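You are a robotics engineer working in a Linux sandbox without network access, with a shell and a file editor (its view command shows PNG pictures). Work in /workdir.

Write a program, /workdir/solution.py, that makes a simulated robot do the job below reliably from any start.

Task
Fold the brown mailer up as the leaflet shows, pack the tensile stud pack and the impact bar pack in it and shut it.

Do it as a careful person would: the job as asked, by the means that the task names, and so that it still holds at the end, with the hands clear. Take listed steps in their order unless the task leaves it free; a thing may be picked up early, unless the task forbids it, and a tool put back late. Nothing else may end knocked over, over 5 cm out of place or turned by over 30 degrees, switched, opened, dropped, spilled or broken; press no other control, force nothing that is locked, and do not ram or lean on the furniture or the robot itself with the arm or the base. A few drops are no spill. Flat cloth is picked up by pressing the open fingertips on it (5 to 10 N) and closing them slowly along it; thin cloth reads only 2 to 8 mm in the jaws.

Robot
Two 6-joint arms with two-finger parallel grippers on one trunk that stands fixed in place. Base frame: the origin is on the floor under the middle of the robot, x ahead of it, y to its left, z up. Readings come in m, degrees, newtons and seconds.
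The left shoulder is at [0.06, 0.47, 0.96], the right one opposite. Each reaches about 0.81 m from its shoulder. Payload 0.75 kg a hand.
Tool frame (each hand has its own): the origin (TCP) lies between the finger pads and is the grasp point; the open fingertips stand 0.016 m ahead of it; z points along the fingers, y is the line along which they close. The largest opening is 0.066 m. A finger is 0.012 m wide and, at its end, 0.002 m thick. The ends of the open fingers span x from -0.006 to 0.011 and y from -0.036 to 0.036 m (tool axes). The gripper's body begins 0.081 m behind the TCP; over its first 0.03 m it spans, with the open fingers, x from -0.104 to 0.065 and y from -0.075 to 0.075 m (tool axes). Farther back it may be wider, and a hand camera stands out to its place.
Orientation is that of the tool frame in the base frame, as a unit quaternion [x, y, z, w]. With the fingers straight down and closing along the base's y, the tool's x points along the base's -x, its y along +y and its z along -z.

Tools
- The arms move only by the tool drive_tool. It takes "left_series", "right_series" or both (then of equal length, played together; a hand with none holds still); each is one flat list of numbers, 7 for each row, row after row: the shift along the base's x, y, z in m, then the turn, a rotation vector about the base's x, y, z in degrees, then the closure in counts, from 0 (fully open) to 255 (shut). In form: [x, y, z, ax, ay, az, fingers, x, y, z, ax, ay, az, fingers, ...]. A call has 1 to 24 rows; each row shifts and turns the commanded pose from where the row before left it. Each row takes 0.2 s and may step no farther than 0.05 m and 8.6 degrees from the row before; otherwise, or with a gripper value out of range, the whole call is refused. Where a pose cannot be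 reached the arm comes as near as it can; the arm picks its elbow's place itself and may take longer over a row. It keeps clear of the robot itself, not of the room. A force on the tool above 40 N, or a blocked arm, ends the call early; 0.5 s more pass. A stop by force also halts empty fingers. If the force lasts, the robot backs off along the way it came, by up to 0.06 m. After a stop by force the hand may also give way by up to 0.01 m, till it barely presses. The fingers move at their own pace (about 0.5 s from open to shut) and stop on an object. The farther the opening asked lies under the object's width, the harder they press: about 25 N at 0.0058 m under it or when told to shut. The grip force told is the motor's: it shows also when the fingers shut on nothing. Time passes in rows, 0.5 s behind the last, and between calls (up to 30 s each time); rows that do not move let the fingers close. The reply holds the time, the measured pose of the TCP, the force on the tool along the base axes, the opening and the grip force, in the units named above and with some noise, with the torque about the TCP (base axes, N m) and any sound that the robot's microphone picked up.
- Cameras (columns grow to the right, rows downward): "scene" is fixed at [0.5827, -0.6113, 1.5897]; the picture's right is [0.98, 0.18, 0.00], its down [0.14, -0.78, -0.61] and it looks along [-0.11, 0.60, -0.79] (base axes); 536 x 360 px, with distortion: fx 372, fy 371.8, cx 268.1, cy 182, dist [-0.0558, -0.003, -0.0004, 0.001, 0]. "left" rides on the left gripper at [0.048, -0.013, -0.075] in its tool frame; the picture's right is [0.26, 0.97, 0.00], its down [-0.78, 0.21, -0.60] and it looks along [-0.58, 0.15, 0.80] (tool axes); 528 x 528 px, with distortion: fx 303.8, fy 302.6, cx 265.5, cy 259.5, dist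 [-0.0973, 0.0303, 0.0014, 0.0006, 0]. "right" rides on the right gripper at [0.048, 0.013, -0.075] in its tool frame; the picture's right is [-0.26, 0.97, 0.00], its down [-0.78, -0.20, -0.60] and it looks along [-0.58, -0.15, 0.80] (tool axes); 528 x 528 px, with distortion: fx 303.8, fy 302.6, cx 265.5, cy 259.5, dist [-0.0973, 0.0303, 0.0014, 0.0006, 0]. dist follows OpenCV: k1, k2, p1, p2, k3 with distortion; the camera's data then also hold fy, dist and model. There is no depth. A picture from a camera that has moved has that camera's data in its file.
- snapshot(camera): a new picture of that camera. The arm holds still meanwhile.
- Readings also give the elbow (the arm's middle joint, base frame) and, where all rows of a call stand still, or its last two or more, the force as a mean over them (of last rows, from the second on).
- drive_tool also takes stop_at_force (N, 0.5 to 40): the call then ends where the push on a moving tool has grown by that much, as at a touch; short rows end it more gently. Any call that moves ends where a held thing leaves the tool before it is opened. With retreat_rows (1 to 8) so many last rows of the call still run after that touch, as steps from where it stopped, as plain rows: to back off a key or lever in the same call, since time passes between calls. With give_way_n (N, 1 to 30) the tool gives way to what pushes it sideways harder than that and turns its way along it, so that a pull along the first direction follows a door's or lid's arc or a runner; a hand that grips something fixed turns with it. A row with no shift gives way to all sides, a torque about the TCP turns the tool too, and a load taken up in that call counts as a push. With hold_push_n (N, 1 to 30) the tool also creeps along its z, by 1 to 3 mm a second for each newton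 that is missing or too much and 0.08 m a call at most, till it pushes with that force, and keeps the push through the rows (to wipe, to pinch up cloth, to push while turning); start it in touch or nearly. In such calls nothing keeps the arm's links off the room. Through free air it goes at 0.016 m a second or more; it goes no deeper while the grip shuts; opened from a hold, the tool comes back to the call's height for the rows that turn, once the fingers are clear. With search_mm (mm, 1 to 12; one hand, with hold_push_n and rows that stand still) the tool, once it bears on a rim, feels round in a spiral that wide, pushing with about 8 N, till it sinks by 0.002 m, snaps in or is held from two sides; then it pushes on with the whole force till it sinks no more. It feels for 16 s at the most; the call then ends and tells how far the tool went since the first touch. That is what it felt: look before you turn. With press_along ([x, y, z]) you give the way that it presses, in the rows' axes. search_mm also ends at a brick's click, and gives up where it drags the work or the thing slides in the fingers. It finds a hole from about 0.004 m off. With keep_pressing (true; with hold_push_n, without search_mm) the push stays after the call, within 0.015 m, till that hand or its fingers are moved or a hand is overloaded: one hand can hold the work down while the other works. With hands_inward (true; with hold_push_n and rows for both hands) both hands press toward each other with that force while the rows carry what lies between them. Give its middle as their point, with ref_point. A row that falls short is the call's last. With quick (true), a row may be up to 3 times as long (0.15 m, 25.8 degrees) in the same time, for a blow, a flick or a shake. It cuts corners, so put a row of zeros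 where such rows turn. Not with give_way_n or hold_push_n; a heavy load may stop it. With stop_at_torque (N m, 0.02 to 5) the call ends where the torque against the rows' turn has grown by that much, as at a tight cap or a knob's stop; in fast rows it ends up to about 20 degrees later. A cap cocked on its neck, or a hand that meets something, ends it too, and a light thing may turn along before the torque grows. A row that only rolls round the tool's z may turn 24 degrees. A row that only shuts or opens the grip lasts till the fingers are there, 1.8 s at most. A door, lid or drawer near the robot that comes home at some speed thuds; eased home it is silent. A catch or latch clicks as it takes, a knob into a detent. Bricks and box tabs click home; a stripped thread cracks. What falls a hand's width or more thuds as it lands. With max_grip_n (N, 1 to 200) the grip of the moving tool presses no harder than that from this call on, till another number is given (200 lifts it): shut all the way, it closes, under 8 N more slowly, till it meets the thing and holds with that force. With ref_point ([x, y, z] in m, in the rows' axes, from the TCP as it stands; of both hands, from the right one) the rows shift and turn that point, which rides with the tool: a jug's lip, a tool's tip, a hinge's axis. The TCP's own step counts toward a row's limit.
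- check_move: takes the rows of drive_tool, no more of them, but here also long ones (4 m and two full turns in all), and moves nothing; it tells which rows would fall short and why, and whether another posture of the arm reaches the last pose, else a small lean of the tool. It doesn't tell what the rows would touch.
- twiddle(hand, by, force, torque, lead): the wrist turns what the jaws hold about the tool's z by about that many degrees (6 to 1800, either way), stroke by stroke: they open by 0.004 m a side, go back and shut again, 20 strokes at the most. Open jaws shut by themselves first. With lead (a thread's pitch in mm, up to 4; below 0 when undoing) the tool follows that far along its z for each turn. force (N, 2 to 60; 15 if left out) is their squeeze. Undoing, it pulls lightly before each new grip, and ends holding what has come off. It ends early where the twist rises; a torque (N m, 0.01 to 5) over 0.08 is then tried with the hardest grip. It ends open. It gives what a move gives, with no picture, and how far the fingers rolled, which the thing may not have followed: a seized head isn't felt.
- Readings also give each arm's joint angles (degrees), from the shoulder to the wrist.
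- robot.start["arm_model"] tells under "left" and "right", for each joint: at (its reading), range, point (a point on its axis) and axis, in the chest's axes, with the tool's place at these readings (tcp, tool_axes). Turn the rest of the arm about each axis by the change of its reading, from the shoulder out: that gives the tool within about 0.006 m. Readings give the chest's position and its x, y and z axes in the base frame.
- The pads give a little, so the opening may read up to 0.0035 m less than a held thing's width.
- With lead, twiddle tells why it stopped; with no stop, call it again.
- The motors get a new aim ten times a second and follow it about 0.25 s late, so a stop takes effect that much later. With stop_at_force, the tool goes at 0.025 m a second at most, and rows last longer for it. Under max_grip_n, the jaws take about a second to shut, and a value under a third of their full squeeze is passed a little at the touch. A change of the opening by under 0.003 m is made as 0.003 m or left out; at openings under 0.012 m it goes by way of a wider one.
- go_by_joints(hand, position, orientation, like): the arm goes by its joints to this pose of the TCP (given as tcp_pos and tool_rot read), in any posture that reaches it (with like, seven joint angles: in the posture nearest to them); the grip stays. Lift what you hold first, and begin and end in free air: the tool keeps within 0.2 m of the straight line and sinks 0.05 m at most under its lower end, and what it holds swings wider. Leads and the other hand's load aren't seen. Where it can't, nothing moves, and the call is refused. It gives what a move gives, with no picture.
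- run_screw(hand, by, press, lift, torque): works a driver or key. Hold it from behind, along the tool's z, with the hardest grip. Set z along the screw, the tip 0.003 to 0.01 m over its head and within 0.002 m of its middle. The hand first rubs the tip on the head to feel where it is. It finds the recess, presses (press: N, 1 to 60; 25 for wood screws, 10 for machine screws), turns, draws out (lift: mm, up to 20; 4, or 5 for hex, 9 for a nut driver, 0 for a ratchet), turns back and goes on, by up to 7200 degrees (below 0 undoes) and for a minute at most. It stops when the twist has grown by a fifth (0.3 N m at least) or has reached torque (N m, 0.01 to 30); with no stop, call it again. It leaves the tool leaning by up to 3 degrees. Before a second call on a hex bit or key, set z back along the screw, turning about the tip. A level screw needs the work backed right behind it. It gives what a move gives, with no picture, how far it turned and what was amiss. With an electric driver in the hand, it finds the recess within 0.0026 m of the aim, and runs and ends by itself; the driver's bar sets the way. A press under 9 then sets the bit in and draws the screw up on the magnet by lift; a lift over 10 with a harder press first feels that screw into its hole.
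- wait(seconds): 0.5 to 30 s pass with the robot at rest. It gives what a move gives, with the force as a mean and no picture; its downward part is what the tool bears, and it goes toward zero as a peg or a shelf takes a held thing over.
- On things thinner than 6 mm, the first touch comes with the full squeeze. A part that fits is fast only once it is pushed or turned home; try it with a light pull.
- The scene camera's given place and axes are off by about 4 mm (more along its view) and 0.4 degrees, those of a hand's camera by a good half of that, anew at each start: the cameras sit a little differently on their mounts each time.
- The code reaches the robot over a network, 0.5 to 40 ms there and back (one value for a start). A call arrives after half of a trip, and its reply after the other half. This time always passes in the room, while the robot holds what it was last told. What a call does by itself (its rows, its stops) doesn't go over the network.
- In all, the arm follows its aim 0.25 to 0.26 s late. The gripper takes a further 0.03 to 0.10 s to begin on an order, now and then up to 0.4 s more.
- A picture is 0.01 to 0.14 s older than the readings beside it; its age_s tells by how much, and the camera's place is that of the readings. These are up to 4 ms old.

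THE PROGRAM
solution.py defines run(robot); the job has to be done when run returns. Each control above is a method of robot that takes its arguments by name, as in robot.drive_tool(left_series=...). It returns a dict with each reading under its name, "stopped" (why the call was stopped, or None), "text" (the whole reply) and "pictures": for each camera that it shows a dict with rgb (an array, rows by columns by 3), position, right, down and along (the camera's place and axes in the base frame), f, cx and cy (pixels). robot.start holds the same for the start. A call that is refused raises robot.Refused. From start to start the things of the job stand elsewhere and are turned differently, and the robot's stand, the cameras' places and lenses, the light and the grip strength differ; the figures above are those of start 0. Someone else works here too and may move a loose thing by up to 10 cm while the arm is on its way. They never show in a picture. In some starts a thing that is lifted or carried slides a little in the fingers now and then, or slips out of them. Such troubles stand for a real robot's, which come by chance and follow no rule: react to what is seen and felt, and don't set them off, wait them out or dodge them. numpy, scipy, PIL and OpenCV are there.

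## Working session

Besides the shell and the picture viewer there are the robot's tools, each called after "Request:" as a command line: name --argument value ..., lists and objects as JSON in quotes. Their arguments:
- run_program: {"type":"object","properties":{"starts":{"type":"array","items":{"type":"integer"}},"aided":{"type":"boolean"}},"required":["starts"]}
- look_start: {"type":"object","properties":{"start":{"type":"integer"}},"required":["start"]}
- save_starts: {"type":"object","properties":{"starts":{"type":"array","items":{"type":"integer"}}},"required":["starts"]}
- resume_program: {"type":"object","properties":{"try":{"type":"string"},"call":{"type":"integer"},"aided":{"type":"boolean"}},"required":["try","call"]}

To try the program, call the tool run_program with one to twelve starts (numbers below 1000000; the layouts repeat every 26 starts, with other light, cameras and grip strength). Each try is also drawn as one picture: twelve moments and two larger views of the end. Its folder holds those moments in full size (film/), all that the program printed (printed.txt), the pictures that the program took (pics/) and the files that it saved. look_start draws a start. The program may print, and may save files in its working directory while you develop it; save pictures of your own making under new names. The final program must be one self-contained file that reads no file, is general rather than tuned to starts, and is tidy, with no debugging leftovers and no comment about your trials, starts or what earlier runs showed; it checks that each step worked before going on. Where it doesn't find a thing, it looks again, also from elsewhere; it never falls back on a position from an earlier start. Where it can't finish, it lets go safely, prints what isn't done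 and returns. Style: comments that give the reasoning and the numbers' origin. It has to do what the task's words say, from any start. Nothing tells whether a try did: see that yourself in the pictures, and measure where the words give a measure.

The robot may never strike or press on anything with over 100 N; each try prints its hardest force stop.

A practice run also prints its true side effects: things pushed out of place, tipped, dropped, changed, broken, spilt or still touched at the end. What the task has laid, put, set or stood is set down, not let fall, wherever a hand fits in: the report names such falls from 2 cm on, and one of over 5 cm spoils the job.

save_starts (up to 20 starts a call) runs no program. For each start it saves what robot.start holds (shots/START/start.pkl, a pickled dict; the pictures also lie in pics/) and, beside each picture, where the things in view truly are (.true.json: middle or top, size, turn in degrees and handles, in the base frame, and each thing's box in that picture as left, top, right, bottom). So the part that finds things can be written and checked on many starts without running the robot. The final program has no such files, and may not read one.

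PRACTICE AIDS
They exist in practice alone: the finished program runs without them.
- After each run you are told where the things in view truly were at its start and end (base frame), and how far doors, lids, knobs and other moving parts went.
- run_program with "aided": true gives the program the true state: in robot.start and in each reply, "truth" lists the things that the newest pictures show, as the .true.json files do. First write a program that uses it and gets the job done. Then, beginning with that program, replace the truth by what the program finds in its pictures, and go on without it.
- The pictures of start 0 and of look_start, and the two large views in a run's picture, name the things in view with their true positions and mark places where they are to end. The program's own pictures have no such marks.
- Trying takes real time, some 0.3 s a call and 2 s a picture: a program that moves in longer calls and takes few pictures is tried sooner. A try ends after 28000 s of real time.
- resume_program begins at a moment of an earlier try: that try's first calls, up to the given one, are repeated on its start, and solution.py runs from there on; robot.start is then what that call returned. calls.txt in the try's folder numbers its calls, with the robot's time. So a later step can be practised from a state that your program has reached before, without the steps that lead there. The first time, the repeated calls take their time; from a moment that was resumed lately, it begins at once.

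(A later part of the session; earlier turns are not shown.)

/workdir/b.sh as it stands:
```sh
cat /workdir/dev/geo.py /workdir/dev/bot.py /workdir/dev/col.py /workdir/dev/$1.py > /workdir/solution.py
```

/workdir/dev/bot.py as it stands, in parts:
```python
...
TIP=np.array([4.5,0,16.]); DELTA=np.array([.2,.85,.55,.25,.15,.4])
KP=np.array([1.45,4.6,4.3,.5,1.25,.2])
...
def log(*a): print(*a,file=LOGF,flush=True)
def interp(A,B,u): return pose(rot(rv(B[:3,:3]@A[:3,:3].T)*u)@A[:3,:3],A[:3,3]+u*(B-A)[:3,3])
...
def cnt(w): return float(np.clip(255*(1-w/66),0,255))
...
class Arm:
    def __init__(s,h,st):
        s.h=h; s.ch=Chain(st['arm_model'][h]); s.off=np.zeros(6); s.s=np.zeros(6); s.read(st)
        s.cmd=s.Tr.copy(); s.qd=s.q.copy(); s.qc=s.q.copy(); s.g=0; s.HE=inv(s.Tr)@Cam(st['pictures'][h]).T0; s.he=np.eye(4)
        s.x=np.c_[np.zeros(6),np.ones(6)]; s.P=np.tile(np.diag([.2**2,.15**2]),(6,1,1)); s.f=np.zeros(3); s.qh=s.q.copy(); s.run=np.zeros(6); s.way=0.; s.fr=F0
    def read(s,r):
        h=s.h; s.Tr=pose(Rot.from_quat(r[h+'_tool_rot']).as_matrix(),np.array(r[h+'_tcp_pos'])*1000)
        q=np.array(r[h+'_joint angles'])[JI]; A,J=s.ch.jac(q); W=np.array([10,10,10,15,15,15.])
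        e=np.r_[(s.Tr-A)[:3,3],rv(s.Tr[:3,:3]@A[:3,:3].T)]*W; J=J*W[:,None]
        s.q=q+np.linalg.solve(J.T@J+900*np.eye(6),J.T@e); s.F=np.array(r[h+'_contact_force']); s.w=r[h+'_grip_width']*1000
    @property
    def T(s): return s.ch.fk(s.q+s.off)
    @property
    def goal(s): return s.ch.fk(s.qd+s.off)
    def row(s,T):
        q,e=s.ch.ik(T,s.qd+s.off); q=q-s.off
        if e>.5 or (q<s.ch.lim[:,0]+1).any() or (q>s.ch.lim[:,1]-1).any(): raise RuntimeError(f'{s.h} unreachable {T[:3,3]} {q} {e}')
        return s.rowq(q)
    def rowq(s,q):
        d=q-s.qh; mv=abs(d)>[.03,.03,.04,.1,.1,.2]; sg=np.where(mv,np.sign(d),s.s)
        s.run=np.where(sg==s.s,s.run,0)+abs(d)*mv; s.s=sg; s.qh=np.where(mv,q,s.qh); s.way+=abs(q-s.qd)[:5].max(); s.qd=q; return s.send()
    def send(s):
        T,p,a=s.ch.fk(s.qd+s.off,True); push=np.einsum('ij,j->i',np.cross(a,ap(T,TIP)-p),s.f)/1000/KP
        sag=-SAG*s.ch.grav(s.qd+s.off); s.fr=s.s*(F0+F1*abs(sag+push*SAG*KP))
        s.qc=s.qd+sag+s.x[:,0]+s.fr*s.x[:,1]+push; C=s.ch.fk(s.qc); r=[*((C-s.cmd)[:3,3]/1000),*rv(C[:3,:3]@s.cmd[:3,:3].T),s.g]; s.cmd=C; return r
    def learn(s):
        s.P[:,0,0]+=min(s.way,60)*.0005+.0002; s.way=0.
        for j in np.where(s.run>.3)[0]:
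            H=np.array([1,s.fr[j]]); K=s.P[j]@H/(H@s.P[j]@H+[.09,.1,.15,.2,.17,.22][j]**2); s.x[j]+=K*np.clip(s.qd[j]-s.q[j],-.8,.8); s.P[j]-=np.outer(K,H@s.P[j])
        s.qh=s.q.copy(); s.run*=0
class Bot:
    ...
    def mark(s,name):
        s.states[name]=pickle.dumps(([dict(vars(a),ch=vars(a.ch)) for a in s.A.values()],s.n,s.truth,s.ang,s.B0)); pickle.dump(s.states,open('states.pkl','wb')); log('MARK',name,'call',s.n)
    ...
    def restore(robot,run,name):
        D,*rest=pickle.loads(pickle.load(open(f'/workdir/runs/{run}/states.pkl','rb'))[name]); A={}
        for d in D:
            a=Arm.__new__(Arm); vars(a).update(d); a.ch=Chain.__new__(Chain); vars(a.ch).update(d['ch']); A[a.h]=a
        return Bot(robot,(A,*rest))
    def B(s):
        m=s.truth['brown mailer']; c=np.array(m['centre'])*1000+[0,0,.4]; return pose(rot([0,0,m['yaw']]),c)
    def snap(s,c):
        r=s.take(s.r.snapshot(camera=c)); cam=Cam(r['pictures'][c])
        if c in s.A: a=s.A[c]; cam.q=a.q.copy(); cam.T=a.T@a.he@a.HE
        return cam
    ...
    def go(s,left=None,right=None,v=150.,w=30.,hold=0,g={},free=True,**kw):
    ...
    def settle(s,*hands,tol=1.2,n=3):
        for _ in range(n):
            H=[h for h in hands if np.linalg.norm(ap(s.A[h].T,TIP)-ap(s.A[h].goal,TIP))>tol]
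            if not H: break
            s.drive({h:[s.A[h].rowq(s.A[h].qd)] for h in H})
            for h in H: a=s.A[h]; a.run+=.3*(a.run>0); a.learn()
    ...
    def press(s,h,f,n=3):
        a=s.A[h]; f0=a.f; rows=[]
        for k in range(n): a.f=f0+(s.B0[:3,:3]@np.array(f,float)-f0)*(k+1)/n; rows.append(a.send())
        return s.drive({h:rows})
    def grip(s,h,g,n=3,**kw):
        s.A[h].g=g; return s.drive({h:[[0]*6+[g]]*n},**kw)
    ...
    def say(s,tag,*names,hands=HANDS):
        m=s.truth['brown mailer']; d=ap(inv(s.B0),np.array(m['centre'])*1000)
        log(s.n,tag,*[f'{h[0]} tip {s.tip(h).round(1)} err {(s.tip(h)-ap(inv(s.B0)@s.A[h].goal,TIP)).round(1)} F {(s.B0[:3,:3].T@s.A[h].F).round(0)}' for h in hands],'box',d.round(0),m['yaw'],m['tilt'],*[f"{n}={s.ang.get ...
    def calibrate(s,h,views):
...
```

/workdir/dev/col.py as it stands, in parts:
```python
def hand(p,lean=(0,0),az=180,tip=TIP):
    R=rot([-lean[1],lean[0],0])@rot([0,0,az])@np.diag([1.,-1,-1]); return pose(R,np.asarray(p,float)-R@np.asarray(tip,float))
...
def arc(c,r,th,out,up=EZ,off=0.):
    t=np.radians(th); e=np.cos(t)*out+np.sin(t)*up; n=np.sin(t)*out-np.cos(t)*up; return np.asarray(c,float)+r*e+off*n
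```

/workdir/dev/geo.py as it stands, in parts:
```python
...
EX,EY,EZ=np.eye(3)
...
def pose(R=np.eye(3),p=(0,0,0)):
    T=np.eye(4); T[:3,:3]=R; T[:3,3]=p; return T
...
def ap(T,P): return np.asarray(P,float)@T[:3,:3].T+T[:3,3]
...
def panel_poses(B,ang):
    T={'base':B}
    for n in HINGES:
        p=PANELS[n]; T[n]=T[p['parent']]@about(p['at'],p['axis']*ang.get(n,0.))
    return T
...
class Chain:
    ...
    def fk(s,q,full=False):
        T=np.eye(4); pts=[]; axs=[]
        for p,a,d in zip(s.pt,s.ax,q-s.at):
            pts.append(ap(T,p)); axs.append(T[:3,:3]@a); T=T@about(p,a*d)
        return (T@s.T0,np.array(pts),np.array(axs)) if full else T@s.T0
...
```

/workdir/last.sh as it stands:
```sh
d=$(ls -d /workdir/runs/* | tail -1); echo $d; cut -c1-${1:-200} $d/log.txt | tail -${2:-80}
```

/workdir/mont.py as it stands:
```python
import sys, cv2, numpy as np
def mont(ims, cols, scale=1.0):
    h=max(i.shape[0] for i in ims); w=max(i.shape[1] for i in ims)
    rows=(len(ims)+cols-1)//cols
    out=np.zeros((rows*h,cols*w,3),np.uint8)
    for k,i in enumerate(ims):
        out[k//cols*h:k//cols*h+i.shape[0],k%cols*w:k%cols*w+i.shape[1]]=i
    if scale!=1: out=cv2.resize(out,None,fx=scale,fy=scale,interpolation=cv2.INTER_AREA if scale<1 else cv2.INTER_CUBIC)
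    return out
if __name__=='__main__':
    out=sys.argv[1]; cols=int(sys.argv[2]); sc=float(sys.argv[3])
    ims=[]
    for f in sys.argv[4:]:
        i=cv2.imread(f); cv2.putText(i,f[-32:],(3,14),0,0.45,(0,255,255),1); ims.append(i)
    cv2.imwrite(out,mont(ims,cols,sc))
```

```bash
cd /workdir && python3 - <<'E'
s=open('dev/bot.py').read()
s=s.replace("    def row(s,T):","""    @property
    def force(s):
        T,p,a=s.ch.fk(s.q+s.off,True); J=np.cross(a,ap(T,TIP)-p)/1000; W=1/(KP*np.array([.15,.5,.4,.3,.25,.3]))
        return s.f+np.linalg.lstsq(J*W[:,None],KP*(s.qd-s.q)*W,rcond=None)[0]
    def row(s,T):""")
s=s.replace("F {(s.B0[:3,:3].T@s.A[h].F).round(0)}'","P {(s.B0[:3,:3].T@s.A[h].force).round(1)}'")
open('dev/bot.py','w').write(s)
E
cat > dev/e14.py <<'E'
def chain(o,t,i,s,off=0.):
    p=np.array([98.3,0,0])+arc((0,0,0),59.1,o,EX)+arc((0,0,0),6.7,o+t,EX); return arc(p,s,o+t+i,EX,off=off)
def run(robot):
    b=Bot.restore(robot,'018_start4','cal'); B=b.B0; H=lambda *a,**k:B@hand(*a,**k)
    N=('outerR','topR','innerR')
    def say(t,snap=False):
        if snap: b.snap('scene')
        b.say(t+f' w={b.R.w:.1f}',*N,hands=['right'])
    b.go(left=[H((-10,0,120),(-35,-15),90),H((-10,0,12),(-35,-15),90)],g={'left':255}); b.go(left=H((-10,0,4),(-35,-15),90),v=30); b.press('left',[0,0,-14])
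    # camera to +Y: tool y = +X
    def P(p,l,tp): return H(p,(l,0),90,tp)
    tA=(4.5,34,16)
    b.go(right=[P((226,0,100),8,tA),P((226,0,10),8,tA)],g={'right':0}); b.settle('right'); b.snap('scene')
    b.go(right=(P((226,0,-1.4),8,tA),(0,0,-3),None),v=25,free=False); say('down')
    b.go(right=[(P((221.7,0,-1.4),8,tA),(-5,0,0),None)],v=15,free=False,hold=1); say('push')
    for ts in((2,4,7),(11,15),(20,25),(30,35)):
        b.go(right=[(P(chain(t,.55*t,.5*t,57.6)-[0,0,1.4],8,tA),-arc((0,0,0),5,1.5*t,EX),None) for t in ts],v=25,free=False); say(f'lift {ts[-1]}')
    b.go(right=[(P((190,0,85),8,tA),(0,0,0),None),P((232,0,55),8,tA),P((232,0,105),8,tA)],v=60); say('rest',True); b.mark('r1')
    o,t,i=[b.ang.get(n,5) for n in N]; tB=lambda w:(4.5,-w/2-2,16)
    def S(o,t,i,l,w,m=22):
        d=o+t+i; f=110-l
        p=chain(o,t,i,57.6,1.4)-arc((0,0,0),m,f,EX) if d<f else chain(o,t,i,57.6-m,1.4)
        return (P(p,l,tB(w)),None,w)
    T=S(o,t,i,35,0)[0]; off=pose(p=B[:3,0]*12)
    b.go(right=[pose(p=[0,0,70])@off@T,off@T],g={'right':255}); say('behind')
    for st in((o,t,i,35,0),(25,13,12,35,0),(40,20,18,35,0),(55,27,24,35,20),(70,33,30,35,45),(82,38,35,35,48),(90,43,40,32,48)):
        b.go(right=S(*st),v=35,free=False); say(f'sweep {st}')
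    say('over',True); b.mark('over')
    def AB(A,Bp):
        d=np.subtract(A,Bp); w=np.hypot(*d); return (P((A[0],0,A[1]),np.degrees(np.arctan2(-d[1],d[0])),(4.5,w/2+.5,16)),None,w)
    for A,Bp in(((100,38),(56,52)),((100,32),(56,36)),((100,20),(58,20)),((100,14),(76,14))):
        b.go(right=AB(A,Bp),v=25,w=15,free=False); say(f'down {Bp}')
    b.go(right=(AB((100,14),(90,14))[0],None,0),v=15,free=False,hold=3); say('pinch',True); b.mark('pinch')
    b.grip('right',cnt(24)); say('open'); b.go(right=P((95,0,120),0,TIP),v=50); say('end',True)
E
sh b.sh e14; python3 dev/dry.py 4
```

```text
Traceback (most recent call last):
  File "/workdir/dev/dry.py", line 47, in <module>
    G.run(Robot())
    ~~~~~^^^^^^^^^
  File "/workdir/solution.py", line 318, in run
    b.go(right=[P((226,0,100),8,tA),P((226,0,10),8,tA)],g={'right':0}); b.settle('right'); b.snap('scene')
    ~~~~^^^^^^^^^^^^^^^^^^^^^^^^^^^^^^^^^^^^^^^^^^^^^^^^^^^^^^^^^^^^^^
  File "/workdir/solution.py", line 233, in go
    rows[h].append(a.row(interp(S[h]@E,T@E,u)@inv(E)))
                   ~~~~~^^^^^^^^^^^^^^^^^^^^^^^^^^^^^
  File "/workdir/solution.py", line 166, in row
    if e>.5 or (q<s.ch.lim[:,0]+1).any() or (q>s.ch.lim[:,1]-1).any(): raise RuntimeError(f'{s.h} unreachable {T[:3,3]} {q} {e}')
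                                                                       ^^^^^^^^^^^^^^^^^^^^^^^^^^^^^^^^^^^^^^^^^^^^^^^^^^^^^^^^^^
RuntimeError: right unreachable [ 484.49 -131.09  861.98] [ 36.94  44.29  60.13   6.1   73.91 176.61] 0.00015286430607375223
```

```bash
cd /workdir && sed -i 's/H(p,(l,0),90,tp)/H(p,(l,0),-90,np.multiply(tp,[1,-1,1]))/' dev/e14.py; sh b.sh e14; python3 dev/dry.py 4
```

```text
call 49 line [30] {'hands': 8}
call 50 line [30] {'hands': 11}
left min [ 35.  -6. 103. -80.  20. -42.] max [ 64.  39. 106.  -2.  80.  30.]
right min [ 22.  -2.  47.   0.  66. -26.] max [ 50.  67. 104.  37.  84.  29.]
```

Request:
resume_program --try "018_start4" --call 23 --aided true

```text
start 4: the program ran to its end; ended at 94 s after 33 calls; force stops 0; side effects: sp mailer is still touched; picture: runs/024_start4/film.png
truly, at the start (base frame, m): brown mailer middle [0.371, 0.027, 0.741], turned -53.0 degrees; tensile stud pack middle [0.647, -0.148, 0.756], turned -17.0 degrees; brown mailer inside top [0.375, 0.029, 0.743], turned -53.0 degrees; impact bar pack middle [0.62, -0.24, 0.756], turned -17.0 degrees; brown mailer left outer wall middle [0.294, 0.129, 0.741], turned to 0.0 degrees (shut 90.0, open 0.0); brown mailer left wall top middle [0.274, 0.155, 0.741], turned to 0.0 degrees (shut 90.0, open 0.0); brown mailer left front ear middle [0.226, 0.07, 0.741], turned to -0.0 degrees (shut 90.0, open 0.0); brown mailer left inner wall middle [0.255, 0.181, 0.741], turned to 0.0 degrees (shut 90.0, open 0.0); brown mailer left back ear middle [0.369, 0.179, 0.741], turned to 0.0 degrees (shut 90.0, open 0.0); brown mailer front wall middle [0.299, -0.028, 0.741], turned to 0.0 degrees (shut 90.0, open 0.0); brown mailer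 back wall middle [0.444, 0.082, 0.741], turned to -0.0 degrees (shut 90.0, open 0.0); brown mailer left lid wing middle [0.451, 0.223, 0.741], turned to 0.0 degrees (shut 90.0, open 0.0); brown mailer lid middle [0.515, 0.136, 0.741], turned to -0.0 degrees (shut 90.0, open 0.0); brown mailer right outer wall middle [0.449, -0.075, 0.741], turned to 0.0 degrees (shut 90.0, open 0.0); brown mailer right front ear middle [0.374, -0.125, 0.741], turned to -0.0 degrees (shut 90.0, open 0.0); brown mailer right back ear middle [0.517, -0.016, 0.741], turned to 0.0 degrees (shut 90.0, open 0.0)
truly, at the end (base frame, m): brown mailer middle [0.373, 0.026, 0.741], turned -53.0 degrees; tensile stud pack middle [0.647, -0.148, 0.756], turned -17.0 degrees; brown mailer inside top [0.376, 0.028, 0.743], turned -53.0 degrees; impact bar pack middle [0.62, -0.24, 0.756], turned -17.0 degrees; brown mailer front wall middle [0.301, -0.029, 0.742], turned to 0.0 degrees (shut 90.0, open 0.0); brown mailer back wall middle [0.445, 0.081, 0.741], turned to -0.0 degrees (shut 90.0, open 0.0); brown mailer right inner wall middle [0.463, -0.092, 0.786], turned to 4.4 degrees (shut 90.0, open 0.0); brown mailer left outer wall middle [0.295, 0.128, 0.742], turned to 0.1 degrees (shut 90.0, open 0.0); brown mailer right outer wall middle [0.45, -0.075, 0.746], turned to 9.6 degrees (shut 90.0, open 0.0); brown mailer right wall top middle [0.468, -0.098, 0.755], turned to 88.6 degrees (shut 90.0, open 0.0); brown mailer left front ear middle [0.227, 0.068, 0.742], turned to 0.0 degrees (shut 90.0, open 0.0); brown mailer left back ear middle [0.37, 0.178, 0.742], turned to 0.1 degrees (shut 90.0, open 0.0); brown mailer left wall top middle [0.275, 0.154, 0.742], turned to 0.0 degrees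 (shut 90.0, open 0.0); brown mailer right back ear middle [0.518, -0.017, 0.742], turned to 0.0 degrees (shut 90.0, open 0.0); brown mailer right front ear middle [0.376, -0.126, 0.742], turned to 0.0 degrees (shut 90.0, open 0.0); brown mailer left inner wall middle [0.255, 0.179, 0.742], turned to -0.0 degrees (shut 90.0, open 0.0)
truly, parts that move: brown mailer left outer wall turns from 90 (shut) to 0 (open) degrees: 0 at the start, 0 to 0.1 on the way, 0.1 at the end; brown mailer left wall top turns from 90 (shut) to 0 (open) degrees: 0 at the start, 0 to 0 on the way, 0 at the end; brown mailer left front ear turns from 90 (shut) to 0 (open) degrees: -0 at the start, -0 to -0 on the way, 0 at the end; brown mailer left inner wall turns from 90 (shut) to 0 (open) degrees: 0 at the start, 0 to 0 on the way, -0 at the end; brown mailer left back ear turns from 90 (shut) to 0 (open) degrees: 0 at the start, 0 to 0.1 on the way, 0.1 at the end; brown mailer front wall turns from 90 (shut) to 0 (open) degrees: 0 at the start, 0 to 0 on the way, 0 at the end; brown mailer back wall turns from 90 (shut) to 0 (open) degrees: -0 at the start, -0 to -0 on the way, -0 at the end; brown mailer left lid wing turns from 90 (shut) to 0 (open) degrees: 0 at the start, 0 to 0 on the way, 0 at the end
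```

```bash
cd /workdir && sh last.sh 300 40; d=$(ls -d runs/* | tail -1); ls $d/pics
```

```text
/workdir/runs/024_start4
31 down w=66.0 r tip [192.5  -1.2   3.9] err [ 0.2 -1.2  0.5] P [-0.  -0.  -2.7] box [ 1.  1. -0.] -53.0 0 outerR=0.0 topR=-0.0 innerR=-0.0
32 push w=66.0 r tip [188.5  -0.3   4.7] err [ 0.4 -0.3  1.4] P [-5.6  0.8 -8.1] box [ 1.  1. -0.] -53.0 0 outerR=0.0 topR=-0.0 innerR=-0.0
33 lift 7 w=66.0 r tip [186.7  -0.5  23.8] err [ 1.  -0.5 -2.3] P [-5.7  1.5 -9.1] box [ 1.  1. -0.] -53.0 0 outerR=4.2 topR=4.9 innerR=4.5
34 lift 15 w=66.0 r tip [177.9  -0.7  48. ] err [ 0.5 -0.7 -2.8] P [-5.2  0.1 -7.8] box [ 1.  1. -0.] -53.0 0 outerR=8.8 topR=12.8 innerR=12.1
35 lift 25 w=66.0 r tip [138.4  -3.7  70.9] err [-21.   -3.7  -6.5] P [ 0.5 -0.   2. ] box [ 1.  1. -0.] -53.0 0 outerR=0.1 topR=7.0 innerR=-1.6
36 lift 35 w=66.0 r tip [121.1  -3.4  89.7] err [-13.9  -3.4  -7.7] P [ 0.3 -1.8  2.8] box [ 1.  1. -0.] -53.0 0 outerR=0.1 topR=7.0 innerR=-1.6
38 rest w=66.0 r tip [198.8   0.3 107.9] err [ 0.4  0.3 -1.9] P [-0.2  2.1 -2.5] box [ 1.  1. -0.] -53.0 0 outerR=0.1 topR=7.0 innerR=-1.6
MARK r1 call 38
39 behind w=0.0 r tip [230.7   1.4  -0.3] err [ 1.2  1.4 17. ] P [ -0.8   8.5 -11.6] box [ 1.  1. -0.] -53.0 0 outerR=0.1 topR=7.0 innerR=-1.6
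40 sweep (0.1, 7.0, -1.6, 35, 0) w=0.0 r tip [230.5   1.9  -0.3] err [13.   1.9 17.1] P [ -3.2   7.  -10.2] box [ 1.  1. -0.] -53.0 0 outerR=0.1 topR=7.0 innerR=-1.6
41 sweep (25, 13, 12, 35, 0) w=0.0 r tip [203.    0.8  47.5] err [11.8  0.8 -2.5] P [-2.5 -1.7  0.7] box [ 1.  1. -0.] -53.0 0 outerR=8.4 topR=26.3 innerR=11.4
42 sweep (40, 20, 18, 35, 0) w=0.0 r tip [164.1   1.4  73. ] err [ 6.8  1.4 -4.2] P [-0.8 -4.7  4.6] box [ 1.  1. -0.] -53.0 0 outerR=19.3 topR=52.1 innerR=12.6
43 sweep (55, 27, 24, 35, 20) w=19.8 r tip [140.4   1.8  79.5] err [ 5.9  1.8 -3.2] P [-0.6 -4.3  3.4] box [ 1.  1. -0.] -53.0 0 outerR=35.4 topR=63.0 innerR=12.4
44 sweep (70, 33, 30, 35, 45) w=45.4 r tip [117.7   0.3  69. ] err [ 3.9  0.3 -6. ] P [-0.3 -2.3  2.6] box [ 1.  1. -0.] -53.0 0 outerR=47.9 topR=80.6 innerR=11.1
45 sweep (82, 38, 35, 35, 48) w=48.6 r tip [114.7   1.7  61.4] err [21.9  1.7 -4.4] P [-5.1 -0.9 -2.7] box [ 1.  1. -0.] -53.0 0 outerR=43.9 topR=99.1 innerR=3.1
46 sweep (90, 43, 40, 32, 48) w=49.0 r tip [114.7   4.1  51.6] err [34.   4.1 -4.3] P [-7.9 -0.4 -5.2] box [-0.  1. -0.] -53.0 0 outerR=36.1 topR=134.0 innerR=2.6
47 over w=49.0 r tip [114.7   4.1  51.6] err [34.   4.1 -4.3] P [-7.9 -0.4 -5.2] box [-0.  1. -0.] -53.0 0 outerR=36.1 topR=134.1 innerR=2.6
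MARK over call 47
48 down (56, 52) w=45.6 r tip [79.   0.7 40.9] err [ 1.5  0.7 -4.3] P [ 1.1 -4.9  5.9] box [-0.  1. -0.] -53.0 0 outerR=27.2 topR=141.5 innerR=7.3
49 down (56, 36) w=45.6 r tip [78.7 -0.  29.7] err [ 1.2 -0.  -4.4] P [ 1.  -4.7  7.3] box [-0.  1. -0.] -53.0 0 outerR=23.3 topR=147.9 innerR=7.2
50 down (58, 20) w=42.6 r tip [79.2 -0.3 16. ] err [ 0.7 -0.3 -4. ] P [ 0.8 -3.5  5.3] box [-0.  1. -0.] -53.0 0 outerR=19.8 topR=157.2 innerR=11.1
51 down (76, 14) w=23.6 r tip [84.1 -0.4 10.5] err [-3.4 -0.4 -3.5] P [ 1.8 -4.1  5.2] box [-0.  1. -0.] -53.0 0 outerR=16.8 topR=155.8 innerR=17.9
53 pinch w=0.0 r tip [87.2 -0.2 13.6] err [-7.3 -0.2 -0.4] P [ 2.4 -3.8  3.5] box [-0.  1. -0.] -53.0 0 outerR=15.6 topR=152.5 innerR=9.8
MARK pinch call 53
54 open w=23.6 r tip [82.2 -1.  15.4] err [-12.3  -1.    1.4] P [ 3.4 -3.5  2.7] box [ 2.  1. -0.] -53.0 0 outerR=0.2 topR=151.6 innerR=10.0
56 end w=24.0 r tip [ 94.4  -0.8 115.5] err [-0.6 -0.8 -4.5] P [ 1.2 -4.4  6. ] box [ 2.  1. -0.] -53.0 0 outerR=9.6 topR=88.6 innerR=4.4
031_scene.json
031_scene.png
040_scene.json
040_scene.png
050_scene.json
050_scene.png
061_scene.json
061_scene.png
068_scene.json
068_scene.png
071_scene.json
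071_scene.png
```

```bash
cd /workdir
cat > dev/e15.py <<'E'
def run(robot):
    b=Bot.restore(robot,'018_start4','cal'); B=b.B0; H=lambda *a,**k:B@hand(*a,**k)
    N=('back','lid','tuck')
    def say(t,snap=False):
        if snap: b.snap('scene')
        b.say(t,*N,hands=['left'])
    b.go(right=[H((-25,-42,120),(0,-25),-90),H((-25,-42,12),(0,-25),-90)]); b.go(right=H((-25,-42,4),(0,-25),-90),v=30); b.press('right',[0,0,-12])
    x=-35; c=np.array([x,120.6,0]); tA=(9,34,16); tC=(9,-2,16)
    def P(p,l=8,tp=tA): return H(p,(-15,l),180,tp)
    b.go(left=[P((x,297,100)),P((x,297,10))],g={'left':0}); b.settle('left'); b.snap('scene')
    b.go(left=[(P((x,297,-1.4)),(0,0,-3),None),(P((x,292.6,-1.4)),(0,-4,0),None)],v=15,free=False,hold=1); say('push')
    b.go(left=[(P(arc(c,172,t,EY)-[0,0,1.4]),-arc((0,0,0),4,t,EY),None) for t in(3,10,17,24,30,35)],v=50,free=False); say('lift')
    b.go(left=[(P((x,290,80)),(0,0,0),None),P((x,305,70))],v=80); say('rest'); b.mark('r1')
    b.go(left=[(P((x,305,70),12,tC),None,0),P((x,303,2),12,tC)],v=80); say('behind')
    c=np.array([x,61.5,0]); e=ap(panel_poses(np.eye(4),b.ang)['tuck'],[x,292.6,0]); t0=np.degrees(np.arctan2(e[2],e[1]-61.5)); m=max(e[2]-2,8); log(e,t0,m)
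    for ts in((t0,t0+5,20),(30,40,50),(60,70,80,90)):
        W=[]
        for t in ts:
            l=np.interp(t,[15,70],[12,45]); f=110-l; p=arc(c,229,t,EY,off=1.4)-arc((0,0,0),m,min(max(f,t+10),f+40) if t<f else t,EY)
            W.append((P(p,l,tC),-arc((0,0,0),np.interp(t,[30,50],[2.5,0]),t,EY),None))
        b.go(left=W,v=70,free=False); say(f'sweep {ts[-1]}')
    b.go(left=P(arc(c,46,95,EY,off=1.4),45,tC),v=70,free=False); say('slid',True); b.mark('slid')
    for th in(110,130,145,160,172):
        b.go(left=P(arc(c,46,th,EY,off=1.4),45,tC),v=30,free=False); say(f'fold {th}',th in(130,172))
    b.go(left=[P(arc(c,46,th,EY,off=1.4),45,tC) for th in(150,120,90,65)],v=50,free=False); say('back')
    b.go(left=P((x,180,50),45,tC)); say('end',True); b.mark('back')
E
sh b.sh e15; python3 dev/dry.py 4
```

```text
right min [ 37.  -5.  83. -24.  30.  34.] max [ 66.  44. 106.  -1.  77.  48.]
left min [ 17.  -3.  51.   1.  53. -53.] max [ 35.  59. 104.  56.  92.  25.]
```

Request:
resume_program --try "018_start4" --call 23 --aided true

```text
start 4: the program ran to its end; ended at 84 s after 27 calls; force stops 0; side effects: sp mailer is still touched; picture: runs/025_start4/film.png
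truly, at the start (base frame, m): brown mailer middle [0.371, 0.027, 0.741], turned -53.0 degrees; tensile stud pack middle [0.647, -0.148, 0.756], turned -17.0 degrees; brown mailer inside top [0.375, 0.029, 0.743], turned -53.0 degrees; impact bar pack middle [0.62, -0.24, 0.756], turned -17.0 degrees; brown mailer left outer wall middle [0.294, 0.129, 0.741], turned to 0.0 degrees (shut 90.0, open 0.0); brown mailer left wall top middle [0.274, 0.155, 0.741], turned to 0.0 degrees (shut 90.0, open 0.0); brown mailer left front ear middle [0.226, 0.07, 0.741], turned to -0.0 degrees (shut 90.0, open 0.0); brown mailer left inner wall middle [0.255, 0.181, 0.741], turned to 0.0 degrees (shut 90.0, open 0.0); brown mailer left back ear middle [0.369, 0.179, 0.741], turned to 0.0 degrees (shut 90.0, open 0.0); brown mailer front wall middle [0.299, -0.028, 0.741], turned to 0.0 degrees (shut 90.0, open 0.0); brown mailer back wall middle [0.444, 0.082, 0.741], turned to -0.0 degrees (shut 90.0, open 0.0); brown mailer left lid wing middle [0.451, 0.223, 0.741], turned to 0.0 degrees (shut 90.0, open 0.0); brown mailer lid middle [0.515, 0.136, 0.741], turned to -0.0 degrees (shut 90.0, open 0.0); brown mailer right outer wall middle [0.449, -0.075, 0.741], turned to 0.0 degrees (shut 90.0, open 0.0); brown mailer right front ear middle [0.374, -0.125, 0.741], turned to -0.0 degrees (shut 90.0, open 0.0); brown mailer right back ear middle [0.517, -0.016, 0.741], turned to 0.0 degrees (shut 90.0, open 0.0)
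truly, at the end (base frame, m): brown mailer middle [0.37, 0.027, 0.741], turned -53.0 degrees; tensile stud pack middle [0.647, -0.148, 0.756], turned -17.0 degrees; brown mailer inside top [0.373, 0.029, 0.743], turned -53.0 degrees; impact bar pack middle [0.62, -0.24, 0.756], turned -17.0 degrees; brown mailer front wall middle [0.298, -0.028, 0.742], turned to 0.9 degrees (shut 90.0, open 0.0); brown mailer lid middle [0.473, 0.105, 0.839], turned to 5.3 degrees (shut 90.0, open 0.0); brown mailer left front ear middle [0.225, 0.07, 0.742], turned to 0.0 degrees (shut 90.0, open 0.0); brown mailer left lid wing middle [0.407, 0.192, 0.84], turned to -0.1 degrees (shut 90.0, open 0.0); brown mailer left outer wall middle [0.292, 0.129, 0.742], turned to 0.0 degrees (shut 90.0, open 0.0); brown mailer tuck flap middle [0.508, 0.132, 0.912], turned to 1.4 degrees (shut 90.0, open 0.0); brown mailer back wall middle [0.433, 0.075, 0.765], turned to 52.7 degrees (shut 90.0, open 0.0); brown mailer left wall top middle [0.272, 0.155, 0.742], turned to -0.0 degrees (shut 90.0, open 0.0); brown mailer right front ear middle [0.373, -0.125, 0.742], turned to 0.0 degrees (shut 90.0, open 0.0); brown mailer right lid wing middle [0.539, 0.019, 0.841], turned to 0.4 degrees (shut 90.0, open 0.0); brown mailer left back ear middle [0.358, 0.172, 0.764], turned to 0.0 degrees (shut 90.0, open 0.0); brown mailer right outer wall middle [0.448, -0.075, 0.742], turned to 0.1 degrees (shut 90.0, open 0.0)
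truly, parts that move: brown mailer left outer wall turns from 90 (shut) to 0 (open) degrees: 0 at the start, 0 to 0 on the way, 0 at the end; brown mailer left wall top turns from 90 (shut) to 0 (open) degrees: 0 at the start, 0 to 0 on the way, -0 at the end; brown mailer left front ear turns from 90 (shut) to 0 (open) degrees: -0 at the start, -0 to -0 on the way, 0 at the end; brown mailer left inner wall turns from 90 (shut) to 0 (open) degrees: 0 at the start, 0 to 0 on the way, -0 at the end; brown mailer left back ear turns from 90 (shut) to 0 (open) degrees: 0 at the start, 0 to 0 on the way, 0 at the end; brown mailer front wall turns from 90 (shut) to 0 (open) degrees: 0 at the start, 0 to 0.9 on the way, 0.9 at the end; brown mailer back wall turns from 90 (shut) to 0 (open) degrees: -0 at the start, -0 to 105.6 on the way, 52.7 at the end; brown mailer left lid wing turns from 90 (shut) to 0 (open) degrees: 0 at the start, -0.1 to 0 on the way, -0.1 at the end
```

```bash
cd /workdir && sh last.sh 300 40; d=$(ls -d runs/* | tail -1); python3 mont.py view/m.png 2 1.5 $(ls $d/pics/*scene.png | tail -4)
```

```text
/workdir/runs/025_start4
32 push l tip [-30.5 259.7   7.1] err [0.7 0.7 2.7] P [ 2.3 -3.3 -5.7] box [ 0.  0. -0.] -53.0 0 back=0.0 lid=-0.0 tuck=-0.0
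33 lift l tip [-32.2 235.  104.4] err [-0.9  7.   1.3] P [ 0.  -4.9 -4.3] box [ 0.  0. -0.] -53.0 0 back=12.7 lid=15.2 tuck=5.0
34 rest l tip [-32.5 271.9  74.7] err [-1.3  0.4 -1.1] P [ 0.6  0.  -0.6] box [0. 0. 1.] -53.0 0 back=-0.0 lid=0.3 tuck=0.4
MARK r1 call 34
35 behind l tip [-27.  300.2   3.6] err [ 3.6 -4.9  0.9] P [-0.   1.6  2.5] box [ 0.  0. -0.] -53.0 0 back=-0.0 lid=0.3 tuck=0.4
[-35.   292.59   1.27] 0.3141494587910054 8
36 sweep 20 l tip [-30.3 281.7  70.3] err [0.3 1.8 0.7] P [-2.1 -3.7  0.7] box [0. 0. 1.] -53.0 0 back=9.6 lid=10.0 tuck=2.3
37 sweep 50 l tip [-32.3 215.  165.9] err [-1.8  5.  -0.9] P [-0.1 -1.2  0.5] box [0. 0. 1.] -53.0 0 back=33.2 lid=17.6 tuck=4.5
38 sweep 90 l tip [-30.1  66.4 221. ] err [0.3 1.6 0.3] P [-0.5 -0.4  0.4] box [0. 0. 1.] -53.0 0 back=75.6 lid=16.4 tuck=4.4
40 slid l tip [-30.2  68.8  44.8] err [ 0.2  8.1 -0.8] P [-0.8 -2.3  0. ] box [ 0.  0. -0.] -53.0 0 back=81.7 lid=5.1 tuck=1.4
MARK slid call 40
41 fold 110 l tip [-29.7  65.1  44.2] err [ 0.7 16.2  0.9] P [-0.5 -4.7 -1.7] box [0. 0. 1.] -53.0 0 back=86.2 lid=5.1 tuck=1.4
43 fold 130 l tip [-31.1  54.4  34.2] err [-0.7 19.6 -1.6] P [-1.  -5.7 -0.7] box [ 0.  0. -0.] -53.0 0 back=102.6 lid=4.6 tuck=1.4?
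44 fold 145 l tip [-29.2  55.   28. ] err [ 1.2 28.6  0.9] P [-0.4 -8.1 -2. ] box [-1. -1. -0.] -53.0 0 back=103.8 lid=2.9 tuck=1.4?
45 fold 160 l tip [-27.9  56.4  19.3] err [ 2.5 35.8  2.6] P [ -0.3 -10.2  -3.6] box [-1. -1. -0.] -53.0 0 back=105.6 lid=0.1 tuck=1.4?
47 fold 172 l tip [-24.   58.2  13.2] err [ 6.4 40.2  5.8] P [  1.8 -11.   -6.4] box [-1. -1. -0.] -53.0 0 back=104.8 lid=1.2 tuck=1.4?
48 back l tip [-31.   84.4  39.7] err [-0.6  0.3 -1. ] P [-1.1 -0.1  2. ] box [-1. -1. -0.] -53.0 0 back=73.7 lid=5.3 tuck=1.4
50 end l tip [-31.9 182.7  48.2] err [-1.5  0.9 -1.5] P [-0.  -0.2  1.2] box [-1. -1. -0.] -53.0 0 back=52.7 lid=5.3 tuck=1.4
MARK back call 50
```

```bash
cd /workdir && cat > dev/e16.py <<'E'
def run(robot):
    b=Bot.restore(robot,'025_start4','slid'); B=b.B0; H=lambda *a,**k:B@hand(*a,**k)
    N=('back','lid','tuck')
    def say(t,snap=False):
        if snap: b.snap('scene')
        b.say(t,*N,hands=['left'])
    x=-35; tC=(9,-2,16); c=np.array([x,61.5,0])
    def P(p,l=8,tp=tC): return H(p,(-15,l),180,tp)
    for th in(95,105,115,125,135,145,160,172):
        b.go(left=(P(arc(c,48,th,EY,off=1.4),45,tC),arc((0,0,0),5,th+90,EY),None),v=30,free=False); say(f'fold {th}',th in(115,145,172))
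    b.go(left=[(P(arc(c,48,th,EY,off=1.4),45,tC),arc((0,0,0),5*max(th-90,0)/90,th+90,EY),None) for th in(150,120,90,65)],v=50,free=False); say('back')
    b.go(left=P((x,180,50),45,tC)); say('end',True); b.mark('back')
E
sh b.sh e16
```

```text
(no output)
```

Request:
resume_program --try "025_start4" --call 40 --aided true

```text
start 4: the program ran to its end; ended at 86 s after 14 calls; force stops 0; side effects: sp mailer is still touched; picture: runs/026_start4/film.png
truly, at the start (base frame, m): brown mailer middle [0.371, 0.027, 0.741], turned -53.0 degrees; tensile stud pack middle [0.647, -0.148, 0.756], turned -17.0 degrees; brown mailer inside top [0.375, 0.029, 0.743], turned -53.0 degrees; impact bar pack middle [0.62, -0.24, 0.756], turned -17.0 degrees; brown mailer left outer wall middle [0.294, 0.129, 0.741], turned to 0.0 degrees (shut 90.0, open 0.0); brown mailer left wall top middle [0.274, 0.155, 0.741], turned to 0.0 degrees (shut 90.0, open 0.0); brown mailer left front ear middle [0.226, 0.07, 0.741], turned to -0.0 degrees (shut 90.0, open 0.0); brown mailer left inner wall middle [0.255, 0.181, 0.741], turned to 0.0 degrees (shut 90.0, open 0.0); brown mailer left back ear middle [0.369, 0.179, 0.741], turned to 0.0 degrees (shut 90.0, open 0.0); brown mailer front wall middle [0.299, -0.028, 0.741], turned to 0.0 degrees (shut 90.0, open 0.0); brown mailer back wall middle [0.444, 0.082, 0.741], turned to -0.0 degrees (shut 90.0, open 0.0); brown mailer left lid wing middle [0.451, 0.223, 0.741], turned to 0.0 degrees (shut 90.0, open 0.0); brown mailer lid middle [0.515, 0.136, 0.741], turned to -0.0 degrees (shut 90.0, open 0.0); brown mailer right outer wall middle [0.449, -0.075, 0.741], turned to 0.0 degrees (shut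 90.0, open 0.0); brown mailer right front ear middle [0.374, -0.125, 0.741], turned to -0.0 degrees (shut 90.0, open 0.0); brown mailer right back ear middle [0.517, -0.016, 0.741], turned to 0.0 degrees (shut 90.0, open 0.0)
truly, at the end (base frame, m): brown mailer middle [0.368, 0.026, 0.741], turned -53.0 degrees; tensile stud pack middle [0.647, -0.148, 0.756], turned -17.0 degrees; brown mailer inside top [0.372, 0.028, 0.743], turned -53.0 degrees; impact bar pack middle [0.62, -0.24, 0.756], turned -17.0 degrees; brown mailer front wall middle [0.296, -0.029, 0.742], turned to 0.9 degrees (shut 90.0, open 0.0); brown mailer lid middle [0.47, 0.103, 0.841], turned to 0.8 degrees (shut 90.0, open 0.0); brown mailer left front ear middle [0.223, 0.069, 0.742], turned to 0.0 degrees (shut 90.0, open 0.0); brown mailer left outer wall middle [0.291, 0.128, 0.742], turned to 0.1 degrees (shut 90.0, open 0.0); brown mailer left lid wing middle [0.404, 0.19, 0.842], turned to -0.1 degrees (shut 90.0, open 0.0); brown mailer tuck flap middle [0.507, 0.132, 0.913], turned to 1.3 degrees (shut 90.0, open 0.0); brown mailer back wall middle [0.431, 0.073, 0.766], turned to 56.0 degrees (shut 90.0, open 0.0); brown mailer left wall top middle [0.271, 0.154, 0.742], turned to -0.0 degrees (shut 90.0, open 0.0); brown mailer right front ear middle [0.371, -0.126, 0.742], turned to 0.0 degrees (shut 90.0, open 0.0); brown mailer left back ear middle [0.356, 0.17, 0.765], turned to 0.0 degrees (shut 90.0, open 0.0); brown mailer right lid wing middle [0.536, 0.017, 0.842], turned to 0.4 degrees (shut 90.0, open 0.0); brown mailer right outer wall middle [0.446, -0.076, 0.742], turned to 0.0 degrees (shut 90.0, open 0.0)
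truly, parts that move: brown mailer left outer wall turns from 90 (shut) to 0 (open) degrees: 0 at the start, 0 to 0.1 on the way, 0.1 at the end; brown mailer left wall top turns from 90 (shut) to 0 (open) degrees: 0 at the start, 0 to 0 on the way, -0 at the end; brown mailer left front ear turns from 90 (shut) to 0 (open) degrees: -0 at the start, -0 to -0 on the way, 0 at the end; brown mailer left inner wall turns from 90 (shut) to 0 (open) degrees: 0 at the start, 0 to 0 on the way, -0 at the end; brown mailer left back ear turns from 90 (shut) to 0 (open) degrees: 0 at the start, 0 to 0 on the way, 0 at the end; brown mailer front wall turns from 90 (shut) to 0 (open) degrees: 0 at the start, 0 to 0.9 on the way, 0.9 at the end; brown mailer back wall turns from 90 (shut) to 0 (open) degrees: -0 at the start, -0 to 110.7 on the way, 56 at the end; brown mailer left lid wing turns from 90 (shut) to 0 (open) degrees: 0 at the start, -0.1 to 0 on the way, -0.1 at the end
```

```bash
cd /workdir && sh last.sh 300 40; d=$(ls -d runs/* | tail -1); python3 mont.py view/m.png 2 1.5 $(ls $d/pics/*scene.png | tail -4)
```

```text
/workdir/runs/026_start4
41 fold 95 l tip [-30.4  56.6  47.2] err [ 0.  -4.  -0.4] P [-0.7 -4.1 -0.8] box [0. 0. 1.] -53.0 0 back=96.2 lid=5.1 tuck=1.4
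42 fold 105 l tip [-30.5  51.3  46.7] err [-0.1 -1.   0.3] P [-0.9 -4.8 -1.6] box [ 0.  0. -0.] -53.0 0 back=102.9 lid=4.2 tuck=1.4
44 fold 115 l tip [-31.2  50.7  43.4] err [-0.7  6.3 -0.3] P [ 0.6 -6.4 -3.1] box [ 0.  0. -0.] -53.0 0 back=104.5 lid=1.8 tuck=1.4
45 fold 125 l tip [-31.1  50.7  38. ] err [-0.7 13.7 -1.8] P [ 1.4 -8.  -5. ] box [-1. -1. -0.] -53.0 0 back=106.4 lid=-1.1 tuck=1.4?
46 fold 135 l tip [-31.9  51.   31.3] err [-1.4 20.6 -3.3] P [-1.  -9.6 -3.6] box [-1. -1. -0.] -53.0 0 back=108.6 lid=-4.4 tuck=1.4?
48 fold 145 l tip [-31.1  51.9  26.5] err [-0.6 27.  -1.8] P [ -0.5 -10.6  -5. ] box [-1. -1. -0.] -53.0 0 back=110.7 lid=-7.4 tuck=1.4?
49 fold 160 l tip [-30.5  55.5  15.6] err [-0.  36.7 -1.8] P [  0.8 -12.   -6.5] box [-1. -1. -0.] -53.0 0 back=110.5 lid=-7.2 tuck=1.4?
51 fold 172 l tip [-29.4  57.1   7.9] err [ 1.1 41.1  0.1] P [  2.  -11.9  -7.2] box [-0. -2. -0.] -53.0 0 back=106.6 lid=-1.9 tuck=1.4?
52 back l tip [-31.6  85.2  41. ] err [-1.2  0.3 -1.5] P [-0.3 -0.2  0.4] box [-1. -3. -0.] -53.0 0 back=75.6 lid=0.8 tuck=1.3
54 end l tip [-31.9 183.3  48.1] err [-1.5  1.5 -1.6] P [-1.2 -0.9  1.3] box [-1. -3. -0.] -53.0 0 back=56.0 lid=0.8 tuck=1.3
MARK back call 54
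```

View /workdir/view/m.png

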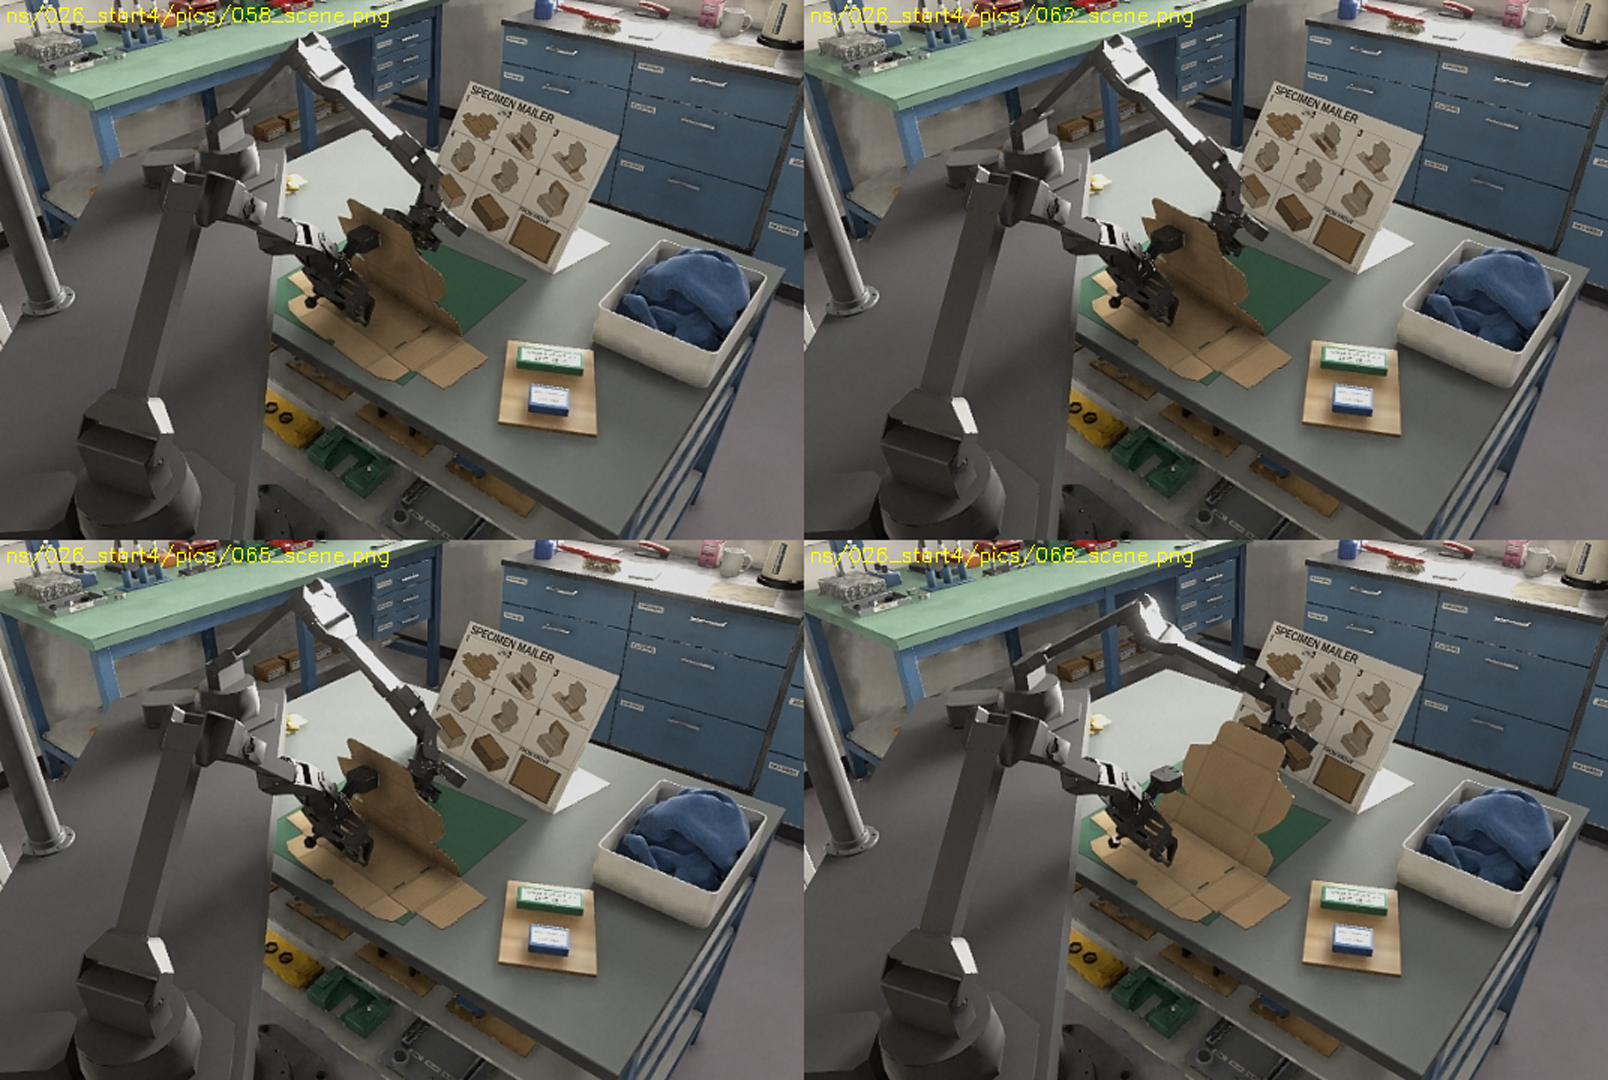

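```bash
cd /workdir && sed -i "s/arc((0,0,0),5,th+90,EY),None)/arc((0,0,0),np.interp(th,[95,115],[5,11.5]),th+90,EY),None)/; s/th in(115,145,172)/th in(145,172)/" dev/e16.py; sh b.sh e16
```

```text
(no output)
```

Request:
resume_program --try "025_start4" --call 40 --aided true

```text
start 4: the program ran to its end; ended at 87 s after 13 calls; force stops 1, the hardest at 40 N; side effects: sp mailer is still touched; picture: runs/027_start4/film.png
truly, at the start (base frame, m): brown mailer middle [0.371, 0.027, 0.741], turned -53.0 degrees; tensile stud pack middle [0.647, -0.148, 0.756], turned -17.0 degrees; brown mailer inside top [0.375, 0.029, 0.743], turned -53.0 degrees; impact bar pack middle [0.62, -0.24, 0.756], turned -17.0 degrees; brown mailer left outer wall middle [0.294, 0.129, 0.741], turned to 0.0 degrees (shut 90.0, open 0.0); brown mailer left wall top middle [0.274, 0.155, 0.741], turned to 0.0 degrees (shut 90.0, open 0.0); brown mailer left front ear middle [0.226, 0.07, 0.741], turned to -0.0 degrees (shut 90.0, open 0.0); brown mailer left inner wall middle [0.255, 0.181, 0.741], turned to 0.0 degrees (shut 90.0, open 0.0); brown mailer left back ear middle [0.369, 0.179, 0.741], turned to 0.0 degrees (shut 90.0, open 0.0); brown mailer front wall middle [0.299, -0.028, 0.741], turned to 0.0 degrees (shut 90.0, open 0.0); brown mailer back wall middle [0.444, 0.082, 0.741], turned to -0.0 degrees (shut 90.0, open 0.0); brown mailer left lid wing middle [0.451, 0.223, 0.741], turned to 0.0 degrees (shut 90.0, open 0.0); brown mailer lid middle [0.515, 0.136, 0.741], turned to -0.0 degrees (shut 90.0, open 0.0); brown mailer right outer wall middle [0.449, -0.075, 0.741], turned to 0.0 degrees (shut 90.0, open 0.0); brown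 mailer right front ear middle [0.374, -0.125, 0.741], turned to -0.0 degrees (shut 90.0, open 0.0); brown mailer right back ear middle [0.517, -0.016, 0.741], turned to 0.0 degrees (shut 90.0, open 0.0)
truly, at the end (base frame, m): brown mailer middle [0.37, 0.027, 0.741], turned -53.0 degrees; tensile stud pack middle [0.647, -0.148, 0.756], turned -17.0 degrees; brown mailer inside top [0.374, 0.029, 0.743], turned -53.0 degrees; impact bar pack middle [0.62, -0.24, 0.756], turned -17.0 degrees; brown mailer front wall middle [0.298, -0.028, 0.742], turned to 0.9 degrees (shut 90.0, open 0.0); brown mailer lid middle [0.463, 0.098, 0.844], turned to -21.8 degrees (shut 90.0, open 0.0); brown mailer tuck flap middle [0.506, 0.131, 0.911], turned to -0.8 degrees (shut 90.0, open 0.0); brown mailer left front ear middle [0.225, 0.07, 0.742], turned to 0.0 degrees (shut 90.0, open 0.0); brown mailer left outer wall middle [0.293, 0.129, 0.742], turned to 0.0 degrees (shut 90.0, open 0.0); brown mailer back wall middle [0.426, 0.07, 0.77], turned to 72.7 degrees (shut 90.0, open 0.0); brown mailer left lid wing middle [0.398, 0.185, 0.845], turned to -0.1 degrees (shut 90.0, open 0.0); brown mailer left back ear middle [0.357, 0.17, 0.767], turned to -12.9 degrees (shut 90.0, open 0.0); brown mailer right front ear middle [0.374, -0.125, 0.742], turned to 0.0 degrees (shut 90.0, open 0.0); brown mailer right lid wing middle [0.53, 0.012, 0.845], turned to 0.4 degrees (shut 90.0, open 0.0); brown mailer right outer wall middle [0.448, -0.075, 0.742], turned to 0.0 degrees (shut 90.0, open 0.0); brown mailer left inner wall middle [0.253, 0.18, 0.742], turned to -0.0 degrees (shut 90.0, open 0.0)
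truly, parts that move: brown mailer left outer wall turns from 90 (shut) to 0 (open) degrees: 0 at the start, 0 to 0 on the way, 0 at the end; brown mailer left wall top turns from 90 (shut) to 0 (open) degrees: 0 at the start, 0 to 0 on the way, 0 at the end; brown mailer left front ear turns from 90 (shut) to 0 (open) degrees: -0 at the start, -0 to -0 on the way, 0 at the end; brown mailer left inner wall turns from 90 (shut) to 0 (open) degrees: 0 at the start, 0 to 0 on the way, -0 at the end; brown mailer left back ear turns from 90 (shut) to 0 (open) degrees: 0 at the start, -27.8 to 0 on the way, -12.9 at the end; brown mailer front wall turns from 90 (shut) to 0 (open) degrees: 0 at the start, 0 to 0.9 on the way, 0.9 at the end; brown mailer back wall turns from 90 (shut) to 0 (open) degrees: -0 at the start, -0 to 145.1 on the way, 72.7 at the end; brown mailer left lid wing turns from 90 (shut) to 0 (open) degrees: 0 at the start, -0.1 to 0 on the way, -0.1 at the end
STOP stopped in row 2 (left hand): the force on the tool passed its limit at 40 N (the readings
```

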